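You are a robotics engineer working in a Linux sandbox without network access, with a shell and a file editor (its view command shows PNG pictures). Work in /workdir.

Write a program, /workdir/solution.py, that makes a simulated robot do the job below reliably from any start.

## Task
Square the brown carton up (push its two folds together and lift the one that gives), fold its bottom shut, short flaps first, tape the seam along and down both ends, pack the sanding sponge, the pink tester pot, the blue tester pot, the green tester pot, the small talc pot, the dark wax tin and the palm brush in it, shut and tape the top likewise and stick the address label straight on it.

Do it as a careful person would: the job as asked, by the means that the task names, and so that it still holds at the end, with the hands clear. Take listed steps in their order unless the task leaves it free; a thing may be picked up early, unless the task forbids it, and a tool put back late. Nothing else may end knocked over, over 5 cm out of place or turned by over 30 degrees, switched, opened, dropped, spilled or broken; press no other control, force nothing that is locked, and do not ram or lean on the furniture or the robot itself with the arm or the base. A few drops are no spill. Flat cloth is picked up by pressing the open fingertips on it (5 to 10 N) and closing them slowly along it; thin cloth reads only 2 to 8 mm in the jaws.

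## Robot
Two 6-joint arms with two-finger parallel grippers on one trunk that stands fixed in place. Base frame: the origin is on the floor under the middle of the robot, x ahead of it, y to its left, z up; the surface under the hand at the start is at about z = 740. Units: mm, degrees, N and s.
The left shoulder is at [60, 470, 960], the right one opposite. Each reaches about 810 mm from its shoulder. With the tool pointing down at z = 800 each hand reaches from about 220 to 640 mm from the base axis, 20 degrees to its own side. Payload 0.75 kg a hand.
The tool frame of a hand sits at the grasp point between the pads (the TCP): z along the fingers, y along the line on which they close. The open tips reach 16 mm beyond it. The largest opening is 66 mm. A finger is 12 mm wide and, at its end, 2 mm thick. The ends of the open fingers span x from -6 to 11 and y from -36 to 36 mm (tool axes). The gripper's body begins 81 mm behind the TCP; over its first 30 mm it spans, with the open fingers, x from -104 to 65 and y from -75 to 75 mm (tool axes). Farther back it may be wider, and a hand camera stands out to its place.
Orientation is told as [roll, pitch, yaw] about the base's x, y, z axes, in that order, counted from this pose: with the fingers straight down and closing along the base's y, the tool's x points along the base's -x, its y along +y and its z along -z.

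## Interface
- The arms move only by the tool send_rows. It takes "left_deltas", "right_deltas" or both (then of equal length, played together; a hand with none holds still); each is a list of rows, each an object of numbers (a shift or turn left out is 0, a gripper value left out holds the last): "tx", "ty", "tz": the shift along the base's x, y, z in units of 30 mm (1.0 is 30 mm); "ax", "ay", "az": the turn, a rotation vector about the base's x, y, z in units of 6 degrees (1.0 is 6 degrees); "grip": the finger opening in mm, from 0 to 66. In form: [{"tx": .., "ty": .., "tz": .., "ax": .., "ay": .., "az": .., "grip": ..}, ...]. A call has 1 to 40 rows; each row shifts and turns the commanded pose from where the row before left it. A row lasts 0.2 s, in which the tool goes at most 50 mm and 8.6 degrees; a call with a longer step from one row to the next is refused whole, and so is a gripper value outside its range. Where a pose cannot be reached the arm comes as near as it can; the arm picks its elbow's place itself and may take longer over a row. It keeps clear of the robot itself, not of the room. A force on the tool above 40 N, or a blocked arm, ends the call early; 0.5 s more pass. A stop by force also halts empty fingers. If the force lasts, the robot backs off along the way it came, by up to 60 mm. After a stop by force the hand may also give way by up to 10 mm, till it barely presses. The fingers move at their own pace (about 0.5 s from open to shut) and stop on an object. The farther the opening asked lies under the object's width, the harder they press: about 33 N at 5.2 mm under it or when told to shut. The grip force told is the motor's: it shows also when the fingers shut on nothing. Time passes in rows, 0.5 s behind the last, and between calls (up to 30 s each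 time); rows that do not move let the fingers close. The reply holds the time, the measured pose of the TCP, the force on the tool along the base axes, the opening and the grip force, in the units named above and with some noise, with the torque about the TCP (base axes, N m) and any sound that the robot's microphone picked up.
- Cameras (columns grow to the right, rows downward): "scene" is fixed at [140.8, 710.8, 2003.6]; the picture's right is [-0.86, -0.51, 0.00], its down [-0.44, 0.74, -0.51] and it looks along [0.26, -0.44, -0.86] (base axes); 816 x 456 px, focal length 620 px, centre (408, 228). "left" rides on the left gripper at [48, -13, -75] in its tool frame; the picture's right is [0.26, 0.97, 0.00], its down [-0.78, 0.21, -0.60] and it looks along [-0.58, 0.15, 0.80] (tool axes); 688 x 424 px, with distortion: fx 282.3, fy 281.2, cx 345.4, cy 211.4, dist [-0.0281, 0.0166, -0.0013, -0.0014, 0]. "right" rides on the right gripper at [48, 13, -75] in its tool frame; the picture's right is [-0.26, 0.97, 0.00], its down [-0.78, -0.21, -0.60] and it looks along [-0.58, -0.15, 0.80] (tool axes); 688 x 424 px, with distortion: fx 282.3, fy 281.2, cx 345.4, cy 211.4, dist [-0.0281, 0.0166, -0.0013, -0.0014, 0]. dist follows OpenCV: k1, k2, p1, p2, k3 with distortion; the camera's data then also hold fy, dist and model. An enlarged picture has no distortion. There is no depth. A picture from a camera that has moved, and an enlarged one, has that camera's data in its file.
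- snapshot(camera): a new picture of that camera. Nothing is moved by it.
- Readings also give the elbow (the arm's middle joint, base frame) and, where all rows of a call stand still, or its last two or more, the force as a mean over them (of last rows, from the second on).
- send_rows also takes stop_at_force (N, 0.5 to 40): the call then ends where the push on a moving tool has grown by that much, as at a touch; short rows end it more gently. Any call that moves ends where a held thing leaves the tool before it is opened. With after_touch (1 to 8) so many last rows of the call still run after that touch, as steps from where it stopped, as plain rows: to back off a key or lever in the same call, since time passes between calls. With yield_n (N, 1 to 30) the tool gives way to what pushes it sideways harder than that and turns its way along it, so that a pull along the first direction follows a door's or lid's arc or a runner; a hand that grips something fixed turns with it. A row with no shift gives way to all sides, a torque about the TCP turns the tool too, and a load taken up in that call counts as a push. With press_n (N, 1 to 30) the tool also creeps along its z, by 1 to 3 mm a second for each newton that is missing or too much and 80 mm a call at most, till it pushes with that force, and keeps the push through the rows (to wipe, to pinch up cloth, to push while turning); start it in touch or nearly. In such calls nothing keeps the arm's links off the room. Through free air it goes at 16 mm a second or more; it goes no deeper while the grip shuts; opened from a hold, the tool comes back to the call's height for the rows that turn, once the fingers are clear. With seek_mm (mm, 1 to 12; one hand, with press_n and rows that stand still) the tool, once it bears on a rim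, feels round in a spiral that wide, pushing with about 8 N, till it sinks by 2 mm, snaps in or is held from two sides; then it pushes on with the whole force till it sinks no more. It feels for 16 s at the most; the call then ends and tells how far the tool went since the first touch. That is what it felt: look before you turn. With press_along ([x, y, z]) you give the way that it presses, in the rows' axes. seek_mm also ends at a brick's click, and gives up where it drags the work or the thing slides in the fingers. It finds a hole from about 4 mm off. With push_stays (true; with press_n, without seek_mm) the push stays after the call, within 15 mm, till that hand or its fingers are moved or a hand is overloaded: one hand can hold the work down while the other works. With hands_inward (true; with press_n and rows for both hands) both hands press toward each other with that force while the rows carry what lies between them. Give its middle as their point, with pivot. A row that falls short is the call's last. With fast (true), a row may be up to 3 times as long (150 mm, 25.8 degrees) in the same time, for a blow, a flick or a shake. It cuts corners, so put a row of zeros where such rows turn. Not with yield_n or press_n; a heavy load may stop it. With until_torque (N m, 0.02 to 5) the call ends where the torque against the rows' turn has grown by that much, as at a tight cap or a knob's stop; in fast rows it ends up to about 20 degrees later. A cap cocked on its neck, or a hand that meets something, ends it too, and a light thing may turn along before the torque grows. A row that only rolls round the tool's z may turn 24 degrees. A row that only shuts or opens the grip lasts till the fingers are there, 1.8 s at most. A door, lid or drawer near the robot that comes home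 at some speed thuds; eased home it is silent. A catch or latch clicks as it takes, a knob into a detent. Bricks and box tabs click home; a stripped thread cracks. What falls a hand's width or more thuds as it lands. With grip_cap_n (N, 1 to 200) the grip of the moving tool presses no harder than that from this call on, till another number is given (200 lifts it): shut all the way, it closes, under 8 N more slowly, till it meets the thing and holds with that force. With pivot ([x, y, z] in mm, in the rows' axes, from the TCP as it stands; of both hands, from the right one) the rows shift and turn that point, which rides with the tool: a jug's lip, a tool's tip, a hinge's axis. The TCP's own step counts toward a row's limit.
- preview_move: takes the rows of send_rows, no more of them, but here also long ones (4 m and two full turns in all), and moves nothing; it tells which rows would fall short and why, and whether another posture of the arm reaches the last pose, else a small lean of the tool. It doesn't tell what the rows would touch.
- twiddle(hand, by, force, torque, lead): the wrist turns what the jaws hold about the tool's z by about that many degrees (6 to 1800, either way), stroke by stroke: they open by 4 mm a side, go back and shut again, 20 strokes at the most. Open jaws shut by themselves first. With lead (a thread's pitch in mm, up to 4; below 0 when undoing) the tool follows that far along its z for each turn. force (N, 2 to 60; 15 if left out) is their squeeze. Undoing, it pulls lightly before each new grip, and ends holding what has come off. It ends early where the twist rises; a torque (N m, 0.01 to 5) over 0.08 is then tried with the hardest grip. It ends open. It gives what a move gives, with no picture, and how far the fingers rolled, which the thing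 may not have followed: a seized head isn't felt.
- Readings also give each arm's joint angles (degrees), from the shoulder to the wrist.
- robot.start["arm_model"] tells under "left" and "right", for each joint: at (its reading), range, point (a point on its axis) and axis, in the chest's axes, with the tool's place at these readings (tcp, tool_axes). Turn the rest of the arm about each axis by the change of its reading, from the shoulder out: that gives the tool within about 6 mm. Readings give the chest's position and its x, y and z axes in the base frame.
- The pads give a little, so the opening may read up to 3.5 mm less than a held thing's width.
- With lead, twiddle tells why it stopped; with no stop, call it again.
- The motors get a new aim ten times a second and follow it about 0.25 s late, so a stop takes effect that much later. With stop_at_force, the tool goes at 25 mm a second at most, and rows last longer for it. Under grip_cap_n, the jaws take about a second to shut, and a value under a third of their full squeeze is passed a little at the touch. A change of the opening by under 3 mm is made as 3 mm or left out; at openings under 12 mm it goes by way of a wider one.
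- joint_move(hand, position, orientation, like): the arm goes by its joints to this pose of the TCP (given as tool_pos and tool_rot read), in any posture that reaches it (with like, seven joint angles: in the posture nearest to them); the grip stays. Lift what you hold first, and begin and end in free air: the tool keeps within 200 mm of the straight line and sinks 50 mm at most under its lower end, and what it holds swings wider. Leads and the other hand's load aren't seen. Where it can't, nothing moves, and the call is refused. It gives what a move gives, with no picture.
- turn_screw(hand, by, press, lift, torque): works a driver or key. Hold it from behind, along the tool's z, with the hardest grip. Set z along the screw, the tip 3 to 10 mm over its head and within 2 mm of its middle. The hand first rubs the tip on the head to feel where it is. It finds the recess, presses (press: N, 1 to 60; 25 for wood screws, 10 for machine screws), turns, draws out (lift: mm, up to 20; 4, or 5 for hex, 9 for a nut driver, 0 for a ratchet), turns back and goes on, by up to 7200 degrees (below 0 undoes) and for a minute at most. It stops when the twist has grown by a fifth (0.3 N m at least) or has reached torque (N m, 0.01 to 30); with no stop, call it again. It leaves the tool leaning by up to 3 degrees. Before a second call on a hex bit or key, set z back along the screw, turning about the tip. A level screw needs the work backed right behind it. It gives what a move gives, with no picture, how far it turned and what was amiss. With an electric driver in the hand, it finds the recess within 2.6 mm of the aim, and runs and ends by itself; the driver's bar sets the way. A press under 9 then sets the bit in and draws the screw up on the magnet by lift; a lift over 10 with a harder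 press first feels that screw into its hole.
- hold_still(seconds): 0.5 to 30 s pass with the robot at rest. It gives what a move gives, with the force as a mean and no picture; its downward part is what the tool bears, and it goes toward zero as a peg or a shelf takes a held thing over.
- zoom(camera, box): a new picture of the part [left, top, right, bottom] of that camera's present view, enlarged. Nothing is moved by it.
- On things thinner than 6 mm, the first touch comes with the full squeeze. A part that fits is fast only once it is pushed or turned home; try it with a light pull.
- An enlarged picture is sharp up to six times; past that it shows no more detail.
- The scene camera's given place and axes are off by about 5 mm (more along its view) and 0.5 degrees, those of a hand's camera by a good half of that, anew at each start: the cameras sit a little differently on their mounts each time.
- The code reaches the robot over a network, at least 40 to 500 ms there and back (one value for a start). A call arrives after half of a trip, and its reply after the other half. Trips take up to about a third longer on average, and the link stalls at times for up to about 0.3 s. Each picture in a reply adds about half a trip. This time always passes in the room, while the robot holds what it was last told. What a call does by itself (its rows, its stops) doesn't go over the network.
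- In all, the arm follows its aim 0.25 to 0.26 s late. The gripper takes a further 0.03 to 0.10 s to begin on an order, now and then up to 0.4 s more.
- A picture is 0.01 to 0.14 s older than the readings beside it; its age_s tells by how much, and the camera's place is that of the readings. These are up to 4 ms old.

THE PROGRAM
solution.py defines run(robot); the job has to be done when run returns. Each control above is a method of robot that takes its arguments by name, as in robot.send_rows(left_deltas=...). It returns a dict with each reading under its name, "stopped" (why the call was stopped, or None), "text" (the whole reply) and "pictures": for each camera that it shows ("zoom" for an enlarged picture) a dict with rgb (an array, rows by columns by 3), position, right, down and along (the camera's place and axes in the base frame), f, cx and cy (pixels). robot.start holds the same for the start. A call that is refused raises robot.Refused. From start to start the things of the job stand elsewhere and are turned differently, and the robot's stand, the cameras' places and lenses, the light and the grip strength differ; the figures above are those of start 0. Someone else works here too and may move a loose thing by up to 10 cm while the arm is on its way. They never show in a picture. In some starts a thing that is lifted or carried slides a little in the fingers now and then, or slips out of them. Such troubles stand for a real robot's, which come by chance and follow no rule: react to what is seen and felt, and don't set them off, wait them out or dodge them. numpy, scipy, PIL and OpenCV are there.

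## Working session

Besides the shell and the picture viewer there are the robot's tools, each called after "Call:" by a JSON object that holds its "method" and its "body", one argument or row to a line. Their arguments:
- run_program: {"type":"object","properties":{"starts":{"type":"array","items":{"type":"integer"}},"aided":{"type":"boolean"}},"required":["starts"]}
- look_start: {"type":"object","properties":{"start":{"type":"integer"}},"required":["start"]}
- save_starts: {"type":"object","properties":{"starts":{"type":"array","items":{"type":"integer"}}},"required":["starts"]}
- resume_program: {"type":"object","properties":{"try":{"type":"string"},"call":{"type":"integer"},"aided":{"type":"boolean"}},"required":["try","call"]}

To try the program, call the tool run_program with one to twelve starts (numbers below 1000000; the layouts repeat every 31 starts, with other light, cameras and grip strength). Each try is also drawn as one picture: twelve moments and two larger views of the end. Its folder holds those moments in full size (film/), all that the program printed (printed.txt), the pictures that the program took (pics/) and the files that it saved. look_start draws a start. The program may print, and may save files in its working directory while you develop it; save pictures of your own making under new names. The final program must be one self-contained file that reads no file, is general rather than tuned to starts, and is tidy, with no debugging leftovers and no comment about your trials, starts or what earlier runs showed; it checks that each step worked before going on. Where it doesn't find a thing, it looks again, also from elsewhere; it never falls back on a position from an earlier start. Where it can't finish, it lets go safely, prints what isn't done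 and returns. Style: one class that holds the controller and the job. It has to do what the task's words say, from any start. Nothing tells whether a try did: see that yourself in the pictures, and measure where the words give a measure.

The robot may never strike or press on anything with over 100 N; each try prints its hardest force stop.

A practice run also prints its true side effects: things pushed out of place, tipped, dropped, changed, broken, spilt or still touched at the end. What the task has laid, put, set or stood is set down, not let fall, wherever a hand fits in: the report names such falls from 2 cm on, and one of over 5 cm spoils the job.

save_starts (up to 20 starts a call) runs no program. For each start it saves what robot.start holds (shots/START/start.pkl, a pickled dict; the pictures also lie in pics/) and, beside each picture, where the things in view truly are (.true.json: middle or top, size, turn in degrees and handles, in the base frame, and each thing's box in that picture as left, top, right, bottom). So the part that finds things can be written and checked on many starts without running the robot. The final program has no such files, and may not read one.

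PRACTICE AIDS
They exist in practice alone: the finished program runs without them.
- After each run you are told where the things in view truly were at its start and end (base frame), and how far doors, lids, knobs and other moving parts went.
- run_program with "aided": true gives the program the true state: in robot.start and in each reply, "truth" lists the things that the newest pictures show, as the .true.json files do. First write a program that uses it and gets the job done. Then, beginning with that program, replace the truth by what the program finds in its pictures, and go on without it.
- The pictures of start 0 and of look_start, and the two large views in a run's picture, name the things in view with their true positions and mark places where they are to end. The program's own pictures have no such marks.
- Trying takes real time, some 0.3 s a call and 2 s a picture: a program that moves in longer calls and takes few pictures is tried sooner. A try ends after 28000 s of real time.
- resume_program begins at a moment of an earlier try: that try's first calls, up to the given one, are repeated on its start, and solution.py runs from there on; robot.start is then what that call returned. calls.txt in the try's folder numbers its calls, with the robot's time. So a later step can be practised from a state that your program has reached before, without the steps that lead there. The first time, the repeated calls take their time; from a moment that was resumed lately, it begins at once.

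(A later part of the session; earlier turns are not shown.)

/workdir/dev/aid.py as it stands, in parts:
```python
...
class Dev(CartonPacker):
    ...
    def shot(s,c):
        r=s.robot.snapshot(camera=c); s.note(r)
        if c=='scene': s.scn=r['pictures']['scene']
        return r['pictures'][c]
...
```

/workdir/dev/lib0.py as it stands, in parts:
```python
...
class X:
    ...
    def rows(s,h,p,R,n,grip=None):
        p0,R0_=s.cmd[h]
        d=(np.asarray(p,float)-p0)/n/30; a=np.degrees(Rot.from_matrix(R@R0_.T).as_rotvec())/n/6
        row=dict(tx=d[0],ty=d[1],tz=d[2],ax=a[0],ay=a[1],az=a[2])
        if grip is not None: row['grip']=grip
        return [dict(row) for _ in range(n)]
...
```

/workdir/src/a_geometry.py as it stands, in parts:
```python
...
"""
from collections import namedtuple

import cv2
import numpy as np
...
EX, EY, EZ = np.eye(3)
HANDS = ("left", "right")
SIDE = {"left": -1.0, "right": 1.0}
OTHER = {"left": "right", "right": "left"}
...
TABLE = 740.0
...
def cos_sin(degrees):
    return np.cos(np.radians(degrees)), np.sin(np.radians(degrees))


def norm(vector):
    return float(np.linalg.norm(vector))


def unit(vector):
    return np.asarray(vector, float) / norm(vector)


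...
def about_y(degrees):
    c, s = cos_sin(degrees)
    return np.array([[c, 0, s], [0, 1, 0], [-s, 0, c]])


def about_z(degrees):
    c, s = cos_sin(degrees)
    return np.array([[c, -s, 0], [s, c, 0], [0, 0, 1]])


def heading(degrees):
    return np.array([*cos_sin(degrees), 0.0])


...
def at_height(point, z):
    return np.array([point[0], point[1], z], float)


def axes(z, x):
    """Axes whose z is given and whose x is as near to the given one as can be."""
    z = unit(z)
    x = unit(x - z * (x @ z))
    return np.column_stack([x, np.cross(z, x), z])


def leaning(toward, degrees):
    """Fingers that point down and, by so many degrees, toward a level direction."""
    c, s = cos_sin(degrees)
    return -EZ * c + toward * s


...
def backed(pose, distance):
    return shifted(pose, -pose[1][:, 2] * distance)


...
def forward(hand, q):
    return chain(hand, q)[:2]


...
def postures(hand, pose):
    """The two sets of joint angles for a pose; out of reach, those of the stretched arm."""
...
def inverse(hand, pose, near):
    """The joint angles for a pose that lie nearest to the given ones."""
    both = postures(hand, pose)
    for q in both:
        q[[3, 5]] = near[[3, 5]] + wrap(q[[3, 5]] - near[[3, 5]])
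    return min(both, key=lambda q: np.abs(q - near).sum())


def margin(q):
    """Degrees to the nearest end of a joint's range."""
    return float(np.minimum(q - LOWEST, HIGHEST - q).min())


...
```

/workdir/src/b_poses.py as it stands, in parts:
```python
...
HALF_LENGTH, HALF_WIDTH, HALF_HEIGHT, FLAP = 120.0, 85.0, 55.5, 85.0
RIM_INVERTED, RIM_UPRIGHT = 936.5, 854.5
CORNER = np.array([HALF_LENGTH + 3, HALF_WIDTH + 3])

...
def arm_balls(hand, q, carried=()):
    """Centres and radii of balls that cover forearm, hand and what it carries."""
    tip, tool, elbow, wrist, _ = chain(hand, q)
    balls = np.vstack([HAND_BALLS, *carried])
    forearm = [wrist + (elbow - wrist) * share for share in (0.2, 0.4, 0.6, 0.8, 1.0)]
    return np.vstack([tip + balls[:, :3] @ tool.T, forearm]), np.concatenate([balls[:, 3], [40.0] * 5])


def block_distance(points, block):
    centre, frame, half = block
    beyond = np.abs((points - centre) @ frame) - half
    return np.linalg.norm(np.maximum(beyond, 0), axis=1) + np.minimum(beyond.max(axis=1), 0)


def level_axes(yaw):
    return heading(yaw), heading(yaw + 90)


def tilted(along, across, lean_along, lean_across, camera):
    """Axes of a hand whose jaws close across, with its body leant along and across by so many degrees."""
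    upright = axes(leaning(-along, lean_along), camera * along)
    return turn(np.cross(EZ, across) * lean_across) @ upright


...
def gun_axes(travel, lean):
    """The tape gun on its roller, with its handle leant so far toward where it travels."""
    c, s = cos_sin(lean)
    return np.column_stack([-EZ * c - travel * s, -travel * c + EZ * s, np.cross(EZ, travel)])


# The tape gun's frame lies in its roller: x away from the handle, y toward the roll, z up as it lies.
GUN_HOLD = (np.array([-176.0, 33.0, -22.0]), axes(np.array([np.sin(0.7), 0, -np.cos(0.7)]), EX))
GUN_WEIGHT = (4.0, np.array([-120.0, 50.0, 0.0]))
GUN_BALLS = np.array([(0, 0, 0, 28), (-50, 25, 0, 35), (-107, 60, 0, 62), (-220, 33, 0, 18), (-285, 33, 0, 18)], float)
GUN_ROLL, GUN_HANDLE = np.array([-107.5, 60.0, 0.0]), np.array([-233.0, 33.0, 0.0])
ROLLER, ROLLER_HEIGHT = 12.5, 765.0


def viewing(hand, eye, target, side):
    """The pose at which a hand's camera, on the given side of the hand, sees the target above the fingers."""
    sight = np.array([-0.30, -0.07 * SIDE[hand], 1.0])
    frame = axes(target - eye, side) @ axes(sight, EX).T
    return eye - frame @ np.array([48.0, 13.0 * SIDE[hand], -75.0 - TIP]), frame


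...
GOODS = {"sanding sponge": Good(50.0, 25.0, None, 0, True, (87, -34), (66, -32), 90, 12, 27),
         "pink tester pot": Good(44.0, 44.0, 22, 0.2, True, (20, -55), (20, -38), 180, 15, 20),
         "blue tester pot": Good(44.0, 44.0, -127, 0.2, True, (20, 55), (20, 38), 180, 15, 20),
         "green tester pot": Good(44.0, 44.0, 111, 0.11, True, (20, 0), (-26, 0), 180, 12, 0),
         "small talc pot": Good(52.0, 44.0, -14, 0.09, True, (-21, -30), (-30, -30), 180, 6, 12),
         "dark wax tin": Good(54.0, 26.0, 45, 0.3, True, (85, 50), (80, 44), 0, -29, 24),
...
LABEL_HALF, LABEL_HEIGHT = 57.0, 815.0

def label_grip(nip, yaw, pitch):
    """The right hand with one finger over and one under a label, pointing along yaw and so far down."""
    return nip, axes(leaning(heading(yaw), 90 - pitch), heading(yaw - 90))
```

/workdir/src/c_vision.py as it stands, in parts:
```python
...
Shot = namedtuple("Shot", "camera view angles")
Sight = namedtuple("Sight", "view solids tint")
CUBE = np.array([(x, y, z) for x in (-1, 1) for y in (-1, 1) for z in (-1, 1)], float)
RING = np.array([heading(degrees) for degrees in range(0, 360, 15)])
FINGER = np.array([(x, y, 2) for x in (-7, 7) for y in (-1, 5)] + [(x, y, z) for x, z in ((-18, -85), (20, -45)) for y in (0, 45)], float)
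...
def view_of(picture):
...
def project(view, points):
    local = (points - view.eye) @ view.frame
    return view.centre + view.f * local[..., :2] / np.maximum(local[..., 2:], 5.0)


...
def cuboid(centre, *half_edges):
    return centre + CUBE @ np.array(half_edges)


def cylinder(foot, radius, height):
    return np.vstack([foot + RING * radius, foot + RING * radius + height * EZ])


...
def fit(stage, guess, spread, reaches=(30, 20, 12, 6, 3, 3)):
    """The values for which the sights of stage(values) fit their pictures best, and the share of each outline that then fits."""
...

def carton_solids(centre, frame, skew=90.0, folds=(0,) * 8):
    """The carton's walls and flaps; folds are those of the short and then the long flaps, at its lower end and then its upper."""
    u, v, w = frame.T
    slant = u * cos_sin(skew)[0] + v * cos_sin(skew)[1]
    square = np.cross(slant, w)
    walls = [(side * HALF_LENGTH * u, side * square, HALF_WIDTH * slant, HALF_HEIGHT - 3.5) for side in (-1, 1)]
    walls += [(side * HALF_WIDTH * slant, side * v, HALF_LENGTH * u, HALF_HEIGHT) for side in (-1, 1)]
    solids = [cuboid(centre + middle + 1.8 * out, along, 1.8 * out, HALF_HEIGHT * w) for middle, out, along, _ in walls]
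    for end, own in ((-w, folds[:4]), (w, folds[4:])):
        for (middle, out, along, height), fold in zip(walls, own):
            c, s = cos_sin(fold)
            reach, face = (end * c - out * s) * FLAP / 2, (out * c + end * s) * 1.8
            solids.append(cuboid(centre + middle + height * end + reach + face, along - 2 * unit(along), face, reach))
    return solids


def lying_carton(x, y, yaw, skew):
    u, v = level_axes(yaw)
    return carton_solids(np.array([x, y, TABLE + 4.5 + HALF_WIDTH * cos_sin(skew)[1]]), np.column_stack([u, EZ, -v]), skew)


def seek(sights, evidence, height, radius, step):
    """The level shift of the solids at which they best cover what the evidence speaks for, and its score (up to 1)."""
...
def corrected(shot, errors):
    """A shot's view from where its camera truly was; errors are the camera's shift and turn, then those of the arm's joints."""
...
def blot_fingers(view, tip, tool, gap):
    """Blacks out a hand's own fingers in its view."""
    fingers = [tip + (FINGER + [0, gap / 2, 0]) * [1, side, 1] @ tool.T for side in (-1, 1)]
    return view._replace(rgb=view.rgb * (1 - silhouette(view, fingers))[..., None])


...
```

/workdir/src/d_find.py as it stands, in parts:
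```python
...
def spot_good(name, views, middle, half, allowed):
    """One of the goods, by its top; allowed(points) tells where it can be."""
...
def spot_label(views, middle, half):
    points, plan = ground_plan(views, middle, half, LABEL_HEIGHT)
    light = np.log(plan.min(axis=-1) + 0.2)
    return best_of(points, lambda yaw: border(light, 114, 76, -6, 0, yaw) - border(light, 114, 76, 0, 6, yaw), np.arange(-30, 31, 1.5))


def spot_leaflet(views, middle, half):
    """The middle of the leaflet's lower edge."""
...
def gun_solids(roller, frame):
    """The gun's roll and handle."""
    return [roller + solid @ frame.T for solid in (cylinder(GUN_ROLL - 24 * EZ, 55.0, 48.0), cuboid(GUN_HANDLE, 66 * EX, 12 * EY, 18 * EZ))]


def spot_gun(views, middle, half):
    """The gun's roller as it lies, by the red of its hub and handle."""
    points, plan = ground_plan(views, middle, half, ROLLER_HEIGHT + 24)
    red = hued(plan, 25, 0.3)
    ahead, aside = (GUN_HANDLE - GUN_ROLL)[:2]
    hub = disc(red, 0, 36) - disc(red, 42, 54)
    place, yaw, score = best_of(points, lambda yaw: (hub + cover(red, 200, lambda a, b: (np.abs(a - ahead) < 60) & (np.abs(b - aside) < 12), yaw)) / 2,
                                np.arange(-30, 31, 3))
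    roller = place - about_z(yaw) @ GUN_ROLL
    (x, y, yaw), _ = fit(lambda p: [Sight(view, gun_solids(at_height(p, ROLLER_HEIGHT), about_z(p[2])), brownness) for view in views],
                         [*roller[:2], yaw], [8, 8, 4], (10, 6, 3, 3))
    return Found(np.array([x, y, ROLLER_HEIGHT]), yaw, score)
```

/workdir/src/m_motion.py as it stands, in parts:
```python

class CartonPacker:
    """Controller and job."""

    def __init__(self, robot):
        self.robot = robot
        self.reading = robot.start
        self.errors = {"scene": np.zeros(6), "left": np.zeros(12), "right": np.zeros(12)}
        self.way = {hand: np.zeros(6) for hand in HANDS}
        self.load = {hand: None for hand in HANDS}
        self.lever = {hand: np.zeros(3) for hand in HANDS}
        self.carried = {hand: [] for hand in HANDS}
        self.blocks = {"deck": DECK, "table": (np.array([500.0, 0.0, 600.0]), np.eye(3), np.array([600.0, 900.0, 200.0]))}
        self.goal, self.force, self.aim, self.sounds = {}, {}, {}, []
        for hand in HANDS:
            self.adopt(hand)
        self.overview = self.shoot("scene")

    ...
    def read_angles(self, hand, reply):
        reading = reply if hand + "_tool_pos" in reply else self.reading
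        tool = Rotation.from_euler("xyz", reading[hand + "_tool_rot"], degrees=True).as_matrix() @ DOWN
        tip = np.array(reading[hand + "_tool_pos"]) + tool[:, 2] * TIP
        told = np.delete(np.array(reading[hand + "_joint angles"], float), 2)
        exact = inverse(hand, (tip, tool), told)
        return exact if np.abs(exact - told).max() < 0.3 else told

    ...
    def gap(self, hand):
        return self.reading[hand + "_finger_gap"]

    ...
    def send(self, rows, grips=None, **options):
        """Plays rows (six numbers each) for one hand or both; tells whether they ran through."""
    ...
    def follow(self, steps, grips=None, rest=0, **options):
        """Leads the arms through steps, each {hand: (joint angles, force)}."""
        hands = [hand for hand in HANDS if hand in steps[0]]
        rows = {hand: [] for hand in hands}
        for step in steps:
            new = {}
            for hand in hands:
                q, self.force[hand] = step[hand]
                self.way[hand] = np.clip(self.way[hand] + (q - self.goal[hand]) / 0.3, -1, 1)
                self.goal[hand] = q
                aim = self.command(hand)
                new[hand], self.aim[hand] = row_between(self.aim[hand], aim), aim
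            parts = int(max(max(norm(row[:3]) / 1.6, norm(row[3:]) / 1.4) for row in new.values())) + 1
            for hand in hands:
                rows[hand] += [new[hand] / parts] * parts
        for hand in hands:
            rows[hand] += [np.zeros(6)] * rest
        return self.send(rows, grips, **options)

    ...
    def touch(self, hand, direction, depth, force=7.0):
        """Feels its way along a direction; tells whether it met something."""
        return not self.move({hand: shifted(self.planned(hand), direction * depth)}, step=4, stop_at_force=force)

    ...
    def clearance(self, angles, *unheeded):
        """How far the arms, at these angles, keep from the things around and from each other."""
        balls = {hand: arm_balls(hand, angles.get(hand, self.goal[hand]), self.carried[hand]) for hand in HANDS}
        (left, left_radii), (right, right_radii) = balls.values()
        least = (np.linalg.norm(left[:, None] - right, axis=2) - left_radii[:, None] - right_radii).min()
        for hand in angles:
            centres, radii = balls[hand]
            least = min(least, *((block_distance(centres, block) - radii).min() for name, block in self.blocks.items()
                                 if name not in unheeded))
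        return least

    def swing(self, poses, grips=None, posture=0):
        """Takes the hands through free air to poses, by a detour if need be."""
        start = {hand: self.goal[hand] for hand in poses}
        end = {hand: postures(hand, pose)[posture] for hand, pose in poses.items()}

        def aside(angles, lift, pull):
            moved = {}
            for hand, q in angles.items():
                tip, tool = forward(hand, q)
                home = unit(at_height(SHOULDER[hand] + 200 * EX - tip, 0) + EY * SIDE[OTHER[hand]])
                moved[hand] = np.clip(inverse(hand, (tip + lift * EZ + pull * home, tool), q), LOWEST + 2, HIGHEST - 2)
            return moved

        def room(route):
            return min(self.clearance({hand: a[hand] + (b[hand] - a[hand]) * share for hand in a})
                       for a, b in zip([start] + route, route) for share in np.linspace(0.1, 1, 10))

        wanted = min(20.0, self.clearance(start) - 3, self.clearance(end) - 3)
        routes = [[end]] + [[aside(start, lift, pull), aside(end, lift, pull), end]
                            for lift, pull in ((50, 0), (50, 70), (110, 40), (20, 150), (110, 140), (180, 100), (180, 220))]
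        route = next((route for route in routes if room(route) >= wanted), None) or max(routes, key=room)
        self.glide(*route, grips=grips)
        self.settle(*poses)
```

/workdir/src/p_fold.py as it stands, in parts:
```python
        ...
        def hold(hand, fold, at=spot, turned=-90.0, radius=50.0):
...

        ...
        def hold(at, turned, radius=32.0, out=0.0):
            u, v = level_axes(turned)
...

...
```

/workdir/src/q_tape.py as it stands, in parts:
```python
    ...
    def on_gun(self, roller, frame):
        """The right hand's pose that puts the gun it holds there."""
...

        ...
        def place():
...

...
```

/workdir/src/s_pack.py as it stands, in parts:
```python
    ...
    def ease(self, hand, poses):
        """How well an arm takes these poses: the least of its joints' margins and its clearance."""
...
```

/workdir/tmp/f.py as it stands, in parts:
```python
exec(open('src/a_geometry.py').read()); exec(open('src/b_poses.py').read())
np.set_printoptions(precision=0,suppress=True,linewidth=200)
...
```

```bash
cd /workdir; cp -r src tmp/src_before_integration
python3 - <<'E'
import re
def sub(f,a,b):
    s=open(f).read(); assert a in s,(f,a); open(f,'w').write(s.replace(a,b))
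f='src/b_poses.py'
sub(f,'''RIM_INVERTED, RIM_UPRIGHT = 936.5, 854.5
''','''LYING, INVERTED, UPRIGHT = TABLE, 936.5, 854.5
''')
sub(f,"GUN_HOLD = (np.array([-176.0, 33.0, -22.0])","GUN_HOLD = (np.array([-176.0, 33.0, -28.0])")
sub(f,"np.array([-233.0, 33.0, 0.0])","np.array([-230.4, 32.0, -4.0])")
sub(f,"12.5, 765.0","12.5, 771.0")
sub(f,'''def label_grip(nip, yaw, pitch):
    """The right hand with one finger over and one under a label, pointing along yaw and so far down."""
    return nip, axes(leaning(heading(yaw), 90 - pitch), heading(yaw - 90))''','''def label_grip(nip, yaw, pitch, slant):
    """The right hand with one finger over and one under a label that points along yaw and so far down; it comes in at a slant."""
    return nip, axes(leaning(heading(yaw), 90 - pitch), heading(yaw - 90)) @ about_y(slant)


def upright_block(middle, yaw, half_length, half_width, top):
    return at_height(middle, TABLE), about_z(yaw), np.array([half_length, half_width, top - TABLE])


def block_round(solids, frame):
    corners = np.vstack(solids) @ frame
    return frame @ (corners.min(axis=0) + corners.max(axis=0)) / 2, frame, np.ptp(corners, axis=0) / 2''')
f='src/d_find.py'
sub(f,"cylinder(GUN_ROLL - 24 * EZ, 55.0, 48.0), cuboid(GUN_HANDLE, 66 * EX, 12 * EY, 18 * EZ)","cylinder(GUN_ROLL - 25 * EZ, 53.6, 50.0), cuboid(GUN_HANDLE, 64 * EX, 9.2 * EY, 16 * EZ)")
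sub(f,"ROLLER_HEIGHT + 24)","ROLLER_HEIGHT + 25)")
f='src/c_vision.py'
sub(f,'''def lying_carton(x, y, yaw, skew):
    u, v = level_axes(yaw)
    return carton_solids(np.array([x, y, TABLE + 4.5 + HALF_WIDTH * cos_sin(skew)[1]]), np.column_stack([u, EZ, -v]), skew)
''','''def solids_of(carton):
    rim, yaw, skew, folds = carton
    u, v = level_axes(yaw)
    if rim[2] == LYING:
        return carton_solids(rim + (4.5 + HALF_WIDTH * cos_sin(skew)[1]) * EZ, np.column_stack([u, EZ, -v]), skew)
    return carton_solids(rim - HALF_HEIGHT * EZ, about_z(yaw), skew, [0 if rim[2] == INVERTED else 90] * 4 + list(folds))
''')
sub(f,'''Sight = namedtuple("Sight", "view solids tint")
''','''Sight = namedtuple("Sight", "view solids tint")
Carton = namedtuple("Carton", "rim yaw skew folds")
''')
sub(f,"folds=(0,) * 8):","folds=(0.0,) * 8):")
open('src/d_find.py','a').write('''

def seek_carton(views, guess, radius, turns=(0,)):
    """The carton, shifted and turned to where it best covers what is brown."""
    height = guess.rim[2] + (HALF_WIDTH * cos_sin(guess.skew)[1] if guess.rim[2] == LYING else 0)
    turned = [guess._replace(yaw=guess.yaw + by) for by in turns]
    sought = [seek([Sight(view, solids_of(carton), None) for view in views], looks_brown, height, radius, radius / 12) for carton in turned]
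    best = np.argmax([score for _, score in sought])
    return turned[best]._replace(rim=guess.rim + sought[best][0])


def fit_carton(views, guess):
    """The carton as it best fits the views, and the share of its outline that fits."""
    def carton(p):
        return Carton(at_height(p, guess.rim[2]), p[2], p[3], p[4:])

    lying = guess.rim[2] == LYING
    spread = [15, 15, 6, 3 if not lying else 10 if guess.skew > 10 else 0.5] + [0 if lying else 12] * 4
    values, shares = fit(lambda p: [Sight(view, solids_of(carton(p)), brownness) for view in views],
                         [*guess.rim[:2], guess.yaw, guess.skew, *guess.folds], spread, (40, 30, 20, 12, 6, 3, 3))
    return carton(values), float(np.mean(np.sort(shares)[len(shares) // 3:]))
''')
f='src/m_motion.py'
sub(f,'''
class CartonPacker:''','''

class Mishap(Exception):
    """A step did not come off."""


class CartonPacker:''')
sub(f,'''"table": (np.array([500.0, 0.0, 600.0]), np.eye(3), np.array([600.0, 900.0, 200.0]))}
        self.goal, self.force, self.aim, self.sounds = {}, {}, {}, []
''','''"goods": upright_block(500 * EX, 0, 600, 900, 800), "back": upright_block(900 * EX, 0, 380, 900, 1030)}
        self.goal, self.force, self.aim, self.sounds = {}, {}, {}, []
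        self.carton = self.gun = self.label = self.leaflet = self.gun_rest = self.set_down = None
        self.goods, self.gun_hold = {}, GUN_HOLD
''')
sub(f,'''        """Leads the arms through steps, each {hand: (joint angles, force)}."""
        hands = [hand for hand in HANDS if hand in steps[0]]
''','''        """Leads the arms through steps, each {hand: (joint angles, force)}; tells whether they got there without a touch."""
        for _ in range(4):
            if self.send(self.rows_for(steps, rest), grips, **options):
                return True
            if "stop_at_force" in options:
                return False
            if "left the tool" not in self.reading["stopped"]:
                break
            steps = steps[np.argmin([sum(np.abs(q - self.goal[hand]).sum() for hand, (q, _) in step.items()) for step in steps]):]
        raise Mishap(self.reading["stopped"])

    def rows_for(self, steps, rest):
        hands = [hand for hand in HANDS if hand in steps[0]]
''')
sub(f,'''        for hand in hands:
            rows[hand] += [np.zeros(6)] * rest
        return self.send(rows, grips, **options)
''','''        return {hand: own + [np.zeros(6)] * rest for hand, own in rows.items()}
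''')
sub(f,'''    def swing(self, poses, grips=None, posture=0):''','''    def ease(self, hand, poses, posture=0, unheeded=("goods",)):
        """How well an arm takes these poses: the least of its joints' margins and its clearance."""
        q = postures(hand, poses[0])[posture]
        least = np.inf
        for pose in poses:
            q = inverse(hand, pose, q)
            least = min(least, margin(q) + 10, 1.5 * (q[2] - 32), self.clearance({hand: q}, *unheeded))
        return least

    def swing(self, poses, grips=None, posture=0):''')
sub(f,'''        least = (np.linalg.norm(left[:, None] - right, axis=2) - left_radii[:, None] - right_radii).min()
''','''        least = np.inf if "arm" in unheeded else (np.linalg.norm(left[:, None] - right, axis=2) - left_radii[:, None] - right_radii).min()
''')
E
cat > src/n_look.py <<'E'

    # ---- Looking ----

    def shoot(self, camera, middle=None, half=330.0):
        """A picture by a hand's camera or the scene camera, the latter enlarged to the part around a middle."""
        if middle is None:
            reply = self.robot.snapshot(camera=camera)
        else:
            whole = self.overview.view
            size = np.array(whole.rgb.shape[1::-1])
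            part = size * min(2 * half * whole.f / norm(middle - whole.eye) / size[1], 1)
            corner = np.clip(project(whole, middle) - part / 2, 0, size - part)
            reply = self.robot.zoom(camera=camera, box=[int(k) for k in (*corner, *(corner + part))])
        picture, = reply["pictures"].values()
        if camera == "scene":
            return Shot(camera, view_of(picture), None)
        angles = self.read_angles(camera, reply)
        return Shot(camera, blot_fingers(view_of(picture), *forward(camera, angles), self.gap(camera)), angles)

    def view(self, camera, *part):
        return corrected(self.shoot(camera, *part), self.errors[camera])

    def park(self, *hands):
        self.swing({hand: (np.array([280.0, -SIDE[hand] * 620, 1090.0]), axes(leaning(EX, 15), -EX)) for hand in hands}, dict.fromkeys(hands, 66))

    def viewpoints(self, hand, target, count, near, far):
        """Poses from which a hand's camera sees the target: first one that leaves the scene camera its view, then others unlike it."""
        eyes = [np.array([x, -SIDE[hand] * y, z]) for x in (270, 340, 410) for y in range(-50, 701, 75) for z in (1030, 1120)]
        poses = [viewing(hand, eye, target, heading(side)) for eye in eyes if near <= norm((eye - target)[:2]) < far for side in range(0, 360, 45)]
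        poses = [pose for pose in poses if postures(hand, pose)[0][4] > 30 and self.ease(hand, [pose]) > 30]
        if not poses:
            return []
        angles = np.array([postures(hand, pose)[0] for pose in poses])
        ray = unit(self.overview.view.eye - target)
        aside = [np.linalg.norm(np.cross(arm_balls(hand, q)[0] - target, ray), axis=1).min() for q in angles]
        angles *= [2, 2, 1, 1, 1, 0.5]
        chosen = [np.argmax(np.minimum(aside, 200) - np.abs(angles[:, 3:6:2]).sum(axis=1))]
        while len(chosen) < count:
            chosen.append(np.argmax(np.linalg.norm(angles[:, None] - angles[chosen], axis=2).min(axis=1)))
        return [poses[k] for k in chosen]

    def tour(self, hand, target, count, near=0.0, far=280.0):
        """Pictures of a target by a hand's camera from several places."""
        shots = []
        for pose in self.viewpoints(hand, target, count, near, far)[::-1]:
            self.swing({hand: pose}, {hand: 66})
            shots.append(self.shoot(hand))
        return shots

    def views_of(self, shots):
        return [corrected(shot, self.errors[shot.camera]) for shot in shots]

    def expect(self, carton=None, **changes):
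        """Notes how the carton stands now."""
        self.carton = (carton or self.carton)._replace(**changes)
        self.blocks["carton"] = block_round(solids_of(self.carton), about_z(self.carton.yaw))

    def find_carton(self, *otherwise, hands=HANDS):
        """Measures the carton, which is as expected or else differs from that in one of the given ways."""
        guesses = [self.carton] + [self.carton._replace(**changes) for changes in otherwise]
        for count, radius, turns in ((1, 120, (-12, 0, 12)), (2, 240, range(-45, 46, 15)), (3, 240, range(-75, 91, 15))):
            shots = [shot for hand in hands for shot in self.tour(hand, self.carton.rim, count, 220, 380)]
            views = self.views_of(shots + [self.shoot("scene", self.carton.rim, radius + 170)])
            carton, share = max((fit_carton(views, seek_carton(views, guess, radius, turns)) for guess in guesses), key=lambda pair: pair[1])
            self.dev_carton('find', views, guesses, carton, share)
            if share > 0.3:
                return self.expect(carton)
        raise Mishap("the carton is not to be seen")

    def approach(self, way, opening):
        """Brings the hands to way(rim, yaw) beside the carton, and anew if that is moved meanwhile; gives its rim and yaw."""
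        for _ in range(3):
            poses = way(*self.carton[:2])
            self.swing(poses, dict.fromkeys(poses, opening))
            views = [self.view(hand) for hand in poses] + [self.view("scene", self.carton.rim)]
            seen, share = fit_carton(views, seek_carton(views, self.carton, 120))
            self.dev_carton('approach', views, [self.carton], seen, share)
            if norm(seen.rim - self.carton.rim) < 15 or fit_carton(views, self.carton)[1] > share + 0.02:
                return self.carton[:2]
            self.expect(seen)
            self.find_carton()
        raise Mishap("the carton does not stay in its place")

    def search(self, what, spot, least, hand, middle, views=()):
        """What spot(views) finds with a high enough score, looking from more and more places."""
        for count in (0, 3, 5) if views else (2, 3, 5):
            views = list(views) + self.views_of(self.tour(hand, middle, count, 0, 200 + 30 * count) if count else [])
            found = spot(views + [self.view("scene", middle)] if count else views)
            self.dev_found(what, found)
            if found.score > least:
                return found
        raise Mishap(f"the {what} is not to be seen")

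    # ---- Finding the things ----

    def find_flat_carton(self):
        middle = np.array([390.0, 0.0, LYING])
        for count in (1, 2, 3):
            views = self.views_of([shot for hand in HANDS for shot in self.tour(hand, middle, count, 150, 330)] + [self.shoot("scene")])
            carton = seek_carton(views, Carton(middle, -90.0, 2.0, np.zeros(4)), 220, range(-30, 41, 10))
            shots = self.calibrate(carton)
            if shots:
                return self.views_of(shots)
        raise Mishap("the flat carton is not to be seen")

    def calibrate(self, carton):
        """Finds the errors of joints and cameras from pictures of the flat carton; gives the pictures, or None if they don't agree."""
        shots = []
        for hand in HANDS:
            self.park(OTHER[hand])
            shots += self.tour(hand, carton.rim, 7, 0, 300)
        self.park("right")
        shots.append(self.shoot("scene", carton.rim))
        carton = seek_carton(self.views_of(shots), carton, 110, (-5, 0, 5))

        def errors(values):
            return dict(zip(("scene", *HANDS), np.split(values[3:], [6, 18])))

        def lying(values):
            return carton._replace(rim=at_height(values, LYING), yaw=values[2])

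        def stage(values):
            solids = solids_of(lying(values))
            return [Sight(corrected(shot, errors(values)[shot.camera]), solids, brownness) for shot in shots]

        arm = [2.0] * 3 + [0.3] * 3 + [1.0, 0.6, 0.7, 3.0, 2.0, 2.0]
        values, shares = fit(stage, [*carton.rim[:2], carton.yaw] + [0] * 30, [15, 15, 3] + [5] * 3 + [0.5] * 3 + arm * 2,
                             (60, 50, 40, 30, 20, 12, 6, 3, 3))
        self.dev_log('calibration', values, shares)
        if np.sort(shares)[2] < 0.25:
            return None
        for hand in HANDS:
            self.goal[hand] = self.goal[hand] + errors(values)[hand][6:] - self.errors[hand][6:]
        self.errors = errors(values)
        self.expect(lying(values))
        return shots

    def find_gun(self, middle, views=()):
        self.gun = self.search("tape gun", lambda views: spot_gun(views, middle, 260), 0.5, "right", middle, views)
        frame = about_z(self.gun.yaw)
        self.blocks["roll"] = upright_block(self.gun.place + frame @ GUN_ROLL, self.gun.yaw, 50, 50, 797)
        self.blocks["gun"] = upright_block(self.gun.place + frame @ [-135, 15, 0], self.gun.yaw, 160, 28, 797)

    def find_label(self, middle, views=()):
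        self.label = self.search("label", lambda views: spot_label(views, middle, 170), 0.25, "right", middle, views)
        self.blocks["feeder"] = upright_block(self.label.place + 25 * heading(self.label.yaw), self.label.yaw, 65, 60, LABEL_HEIGHT)

    def may_hold_goods(self, points):
        """Tells of points whether they lie in this job's part of the bench and beside the carton."""
        beside = block_distance(at_height((0, 0), self.blocks["carton"][0][2]) + points.reshape(-1, 3) * [1, 1, 0], self.blocks["carton"]) > 0
        return beside.reshape(points.shape[:-1]) & np.all((points[..., :2] > self.bench[0]) & (points[..., :2] < self.bench[1]), axis=-1)

    def find_good(self, name, views=(), anywhere=False):
        """Looks for one of the goods near its last place and then all over the bench."""
        least = 0.85 if GOODS[name].hue is None else 0.5

        def spot(views):
            near = None if anywhere else spot_good(name, views, self.goods[name].place, 160, self.may_hold_goods)
            return near if near and near.score > least else spot_good(name, views, np.mean(self.bench, axis=0), 380, self.may_hold_goods)

        middle = at_height(self.bench[1] - [190, 230], TABLE) if anywhere else self.goods[name].place
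        self.goods[name] = self.search(name, spot, least, "left", middle, views)

    def survey(self):
        """Finds the carton, the gun, the label, the leaflet behind them and the goods."""
        self.park(*HANDS)
        views = self.find_flat_carton()
        beside = self.carton.rim + 290 * heading(self.carton.yaw)
        right = self.views_of(self.tour("right", beside, 3))
        self.find_gun(beside, views + right)
        roll = self.blocks["roll"][0]
        self.find_label(roll + [30, -150, 75], self.views_of(self.tour("right", roll + [30, -150, 75], 3, 0, 230)))
        self.park("right")
        among = roll + [-50, 640, 0]
        views += self.views_of(self.tour("left", among, 4))
        self.park("left")
        views.append(self.view("scene", among))
        self.leaflet = self.search("leaflet", lambda views: spot_leaflet(views, roll + [140, 540, 0], 100), 0.25, "left", among, views)
        foot, slope = self.leaflet.place, about_z(self.leaflet.yaw) @ about_y(27)
        self.bench = np.array([[roll[0] - 248, roll[1] + 50], [foot[0], roll[1] + 820]])
        self.blocks["leaflet"] = (foot + slope @ [100, 290, 150], slope, np.array([100, 500, 150.0]))
        self.blocks["sill"] = upright_block(roll + 427 * EX, 0, 200, 1200, 815)
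        self.blocks["back"] = upright_block(roll + 517 * EX, 0, 200, 1200, 2000)
        for name in GOODS:
            self.find_good(name, views, anywhere=True)
E
cat > src/o_plan.py <<'E'

    # ---- Choosing places ----

    def flat_spot(self):
        """Where the flat carton's middle is to lie for squaring up."""
        x = min(np.clip(self.carton.rim[0], 395, 440), self.leaflet.place[0] - 150)
        return np.array([x, max(self.blocks["roll"][0][1] + 285, 0), LYING])

    def work_spot(self, height):
        """Where both hands get at the standing carton."""
        return np.array([max(370, self.bench[0, 0] + 95), max(20, self.blocks["roll"][0][1] + 205), height])

    def taping_spot(self, height):
        """The place and yaw, beside the gun, at which the right arm gets round both ends of the carton with the gun."""
        grasp = self.on_gun(self.gun.place, about_z(self.gun.yaw))
        taking = [arm_balls("right", postures("right", pose)[0]) for pose in (grasp, backed(grasp, 60))]
        things = [self.blocks[name] for name in ("gun", "feeder", "sill", "leaflet")]
        rounds = [(self.blocks["roll"][0], 54)] + [(found.place, self.radius(name)) for name, found in self.goods.items()]
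        edge = np.array([(a, b, 0) for a in np.linspace(-1, 1, 7) for b in np.linspace(-1, 1, 5) if max(abs(a), abs(b)) == 1]) * [*CORNER, 0]
        carried = [gun_balls(GUN_HOLD)]

        def worth(x, y, yaw):
            top, (u, v) = np.array([x, y, height]), level_axes(yaw)
            block, outline = upright_block(top, yaw, *CORNER, height), at_height(top, TABLE + 10) + edge @ about_z(yaw).T
            room = min(x - self.bench[0, 0] - 80, *(block_distance(outline, thing).min() for thing in things),
                       *(block_distance(at_height(middle, TABLE + 10)[None], block)[0] - radius for middle, radius in rounds))
            least = min(room - 12, *((block_distance(centres, block) - radii).min() for centres, radii in taking))
            if least < -15:
                return least - 100
            for along, up, lean in ((150, -50, 4), (120, 25, 4), (-135, 12, 50), (-136, -60, 54)):
                q = postures("right", self.on_gun(top + along * u + up * EZ, gun_axes(-u, lean)))[0]
                centres, radii = arm_balls("right", q, carried)
                clear = min((block_distance(centres, self.blocks[name]) - radii).min() for name in ("deck", "sill", "back", "feeder"))
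                least = min(least, 1.5 * (q[2] - 38), margin(q), clear - 3)
            for pose in ((top - 45 * u, tilted(-u, v, 20, 0, 1)), (top + 60 * v + 10 * u, tilted(-u, v, 20, 35, 1))):
                least = min(least, 1.5 * (postures("left", pose)[0][2] - 38))
            return least

        best = max(product(range(340, 561, 20), range(-180, 121, 20), range(-60, -9, 10)), key=lambda spot: worth(*spot))
        x, y, yaw = max((np.add(best, by) for by in product((-10, 0, 10), (-10, 0, 10), (-5, 0, 5))), key=lambda spot: worth(*spot))
        self.dev_log('taping spot', x, y, yaw, worth(x, y, yaw))
        return np.array([x, y, height]), float(yaw)

    def radius(self, name):
        return 48.0 if GOODS[name].hue is None else GOODS[name].width / 2

    def room_at(self, points, name):
        """How far points lie from the goods other than the named one."""
        return np.min([np.full(len(points), 99.0)] + [np.linalg.norm((points - found.place)[:, :2], axis=1) - self.radius(other)
                                                      for other, found in self.goods.items() if other != name], axis=0)

    def out_of_the_way(self, points):
        """How far points lie outside the room that the carton will take."""
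        points, (rim, yaw, skew, _) = points * [1, 1, 0] + TABLE * EZ, self.carton
        away = [np.linalg.norm(points - self.work_spot(TABLE), axis=1) - 165]
        if skew < 45:
            spot = self.flat_spot()
            away += [block_distance(points, upright_block(rim + (spot - rim) * share, yaw + (-90 - yaw) * share, 205, 141, 900)) - 12 * share
                     for share in (0, 0.5, 1)]
            away.append(np.linalg.norm(points - spot - [-30, 235, 0], axis=1) - 28)
        return np.min(away, axis=0)
E
python3 - <<'E'
def sub(f,a,b):
    s=open(f).read(); assert a in s,(f,a); open(f,'w').write(s.replace(a,b))
sub('src/a_geometry.py',"from collections import namedtuple\n","from collections import namedtuple\nfrom itertools import product\n")
sub('src/b_poses.py','''def viewing(hand''','''def gun_balls(hold):
    """Balls that cover the gun, as seen from the fingertips that hold it."""
    return np.column_stack([(GUN_BALLS[:, :3] - hold[0]) @ hold[1], GUN_BALLS[:, 3]])


def viewing(hand''')
sub('src/m_motion.py',"self.leaflet = self.gun_rest","self.leaflet = self.bench = self.gun_rest")
E
```

```text
(no output)
```

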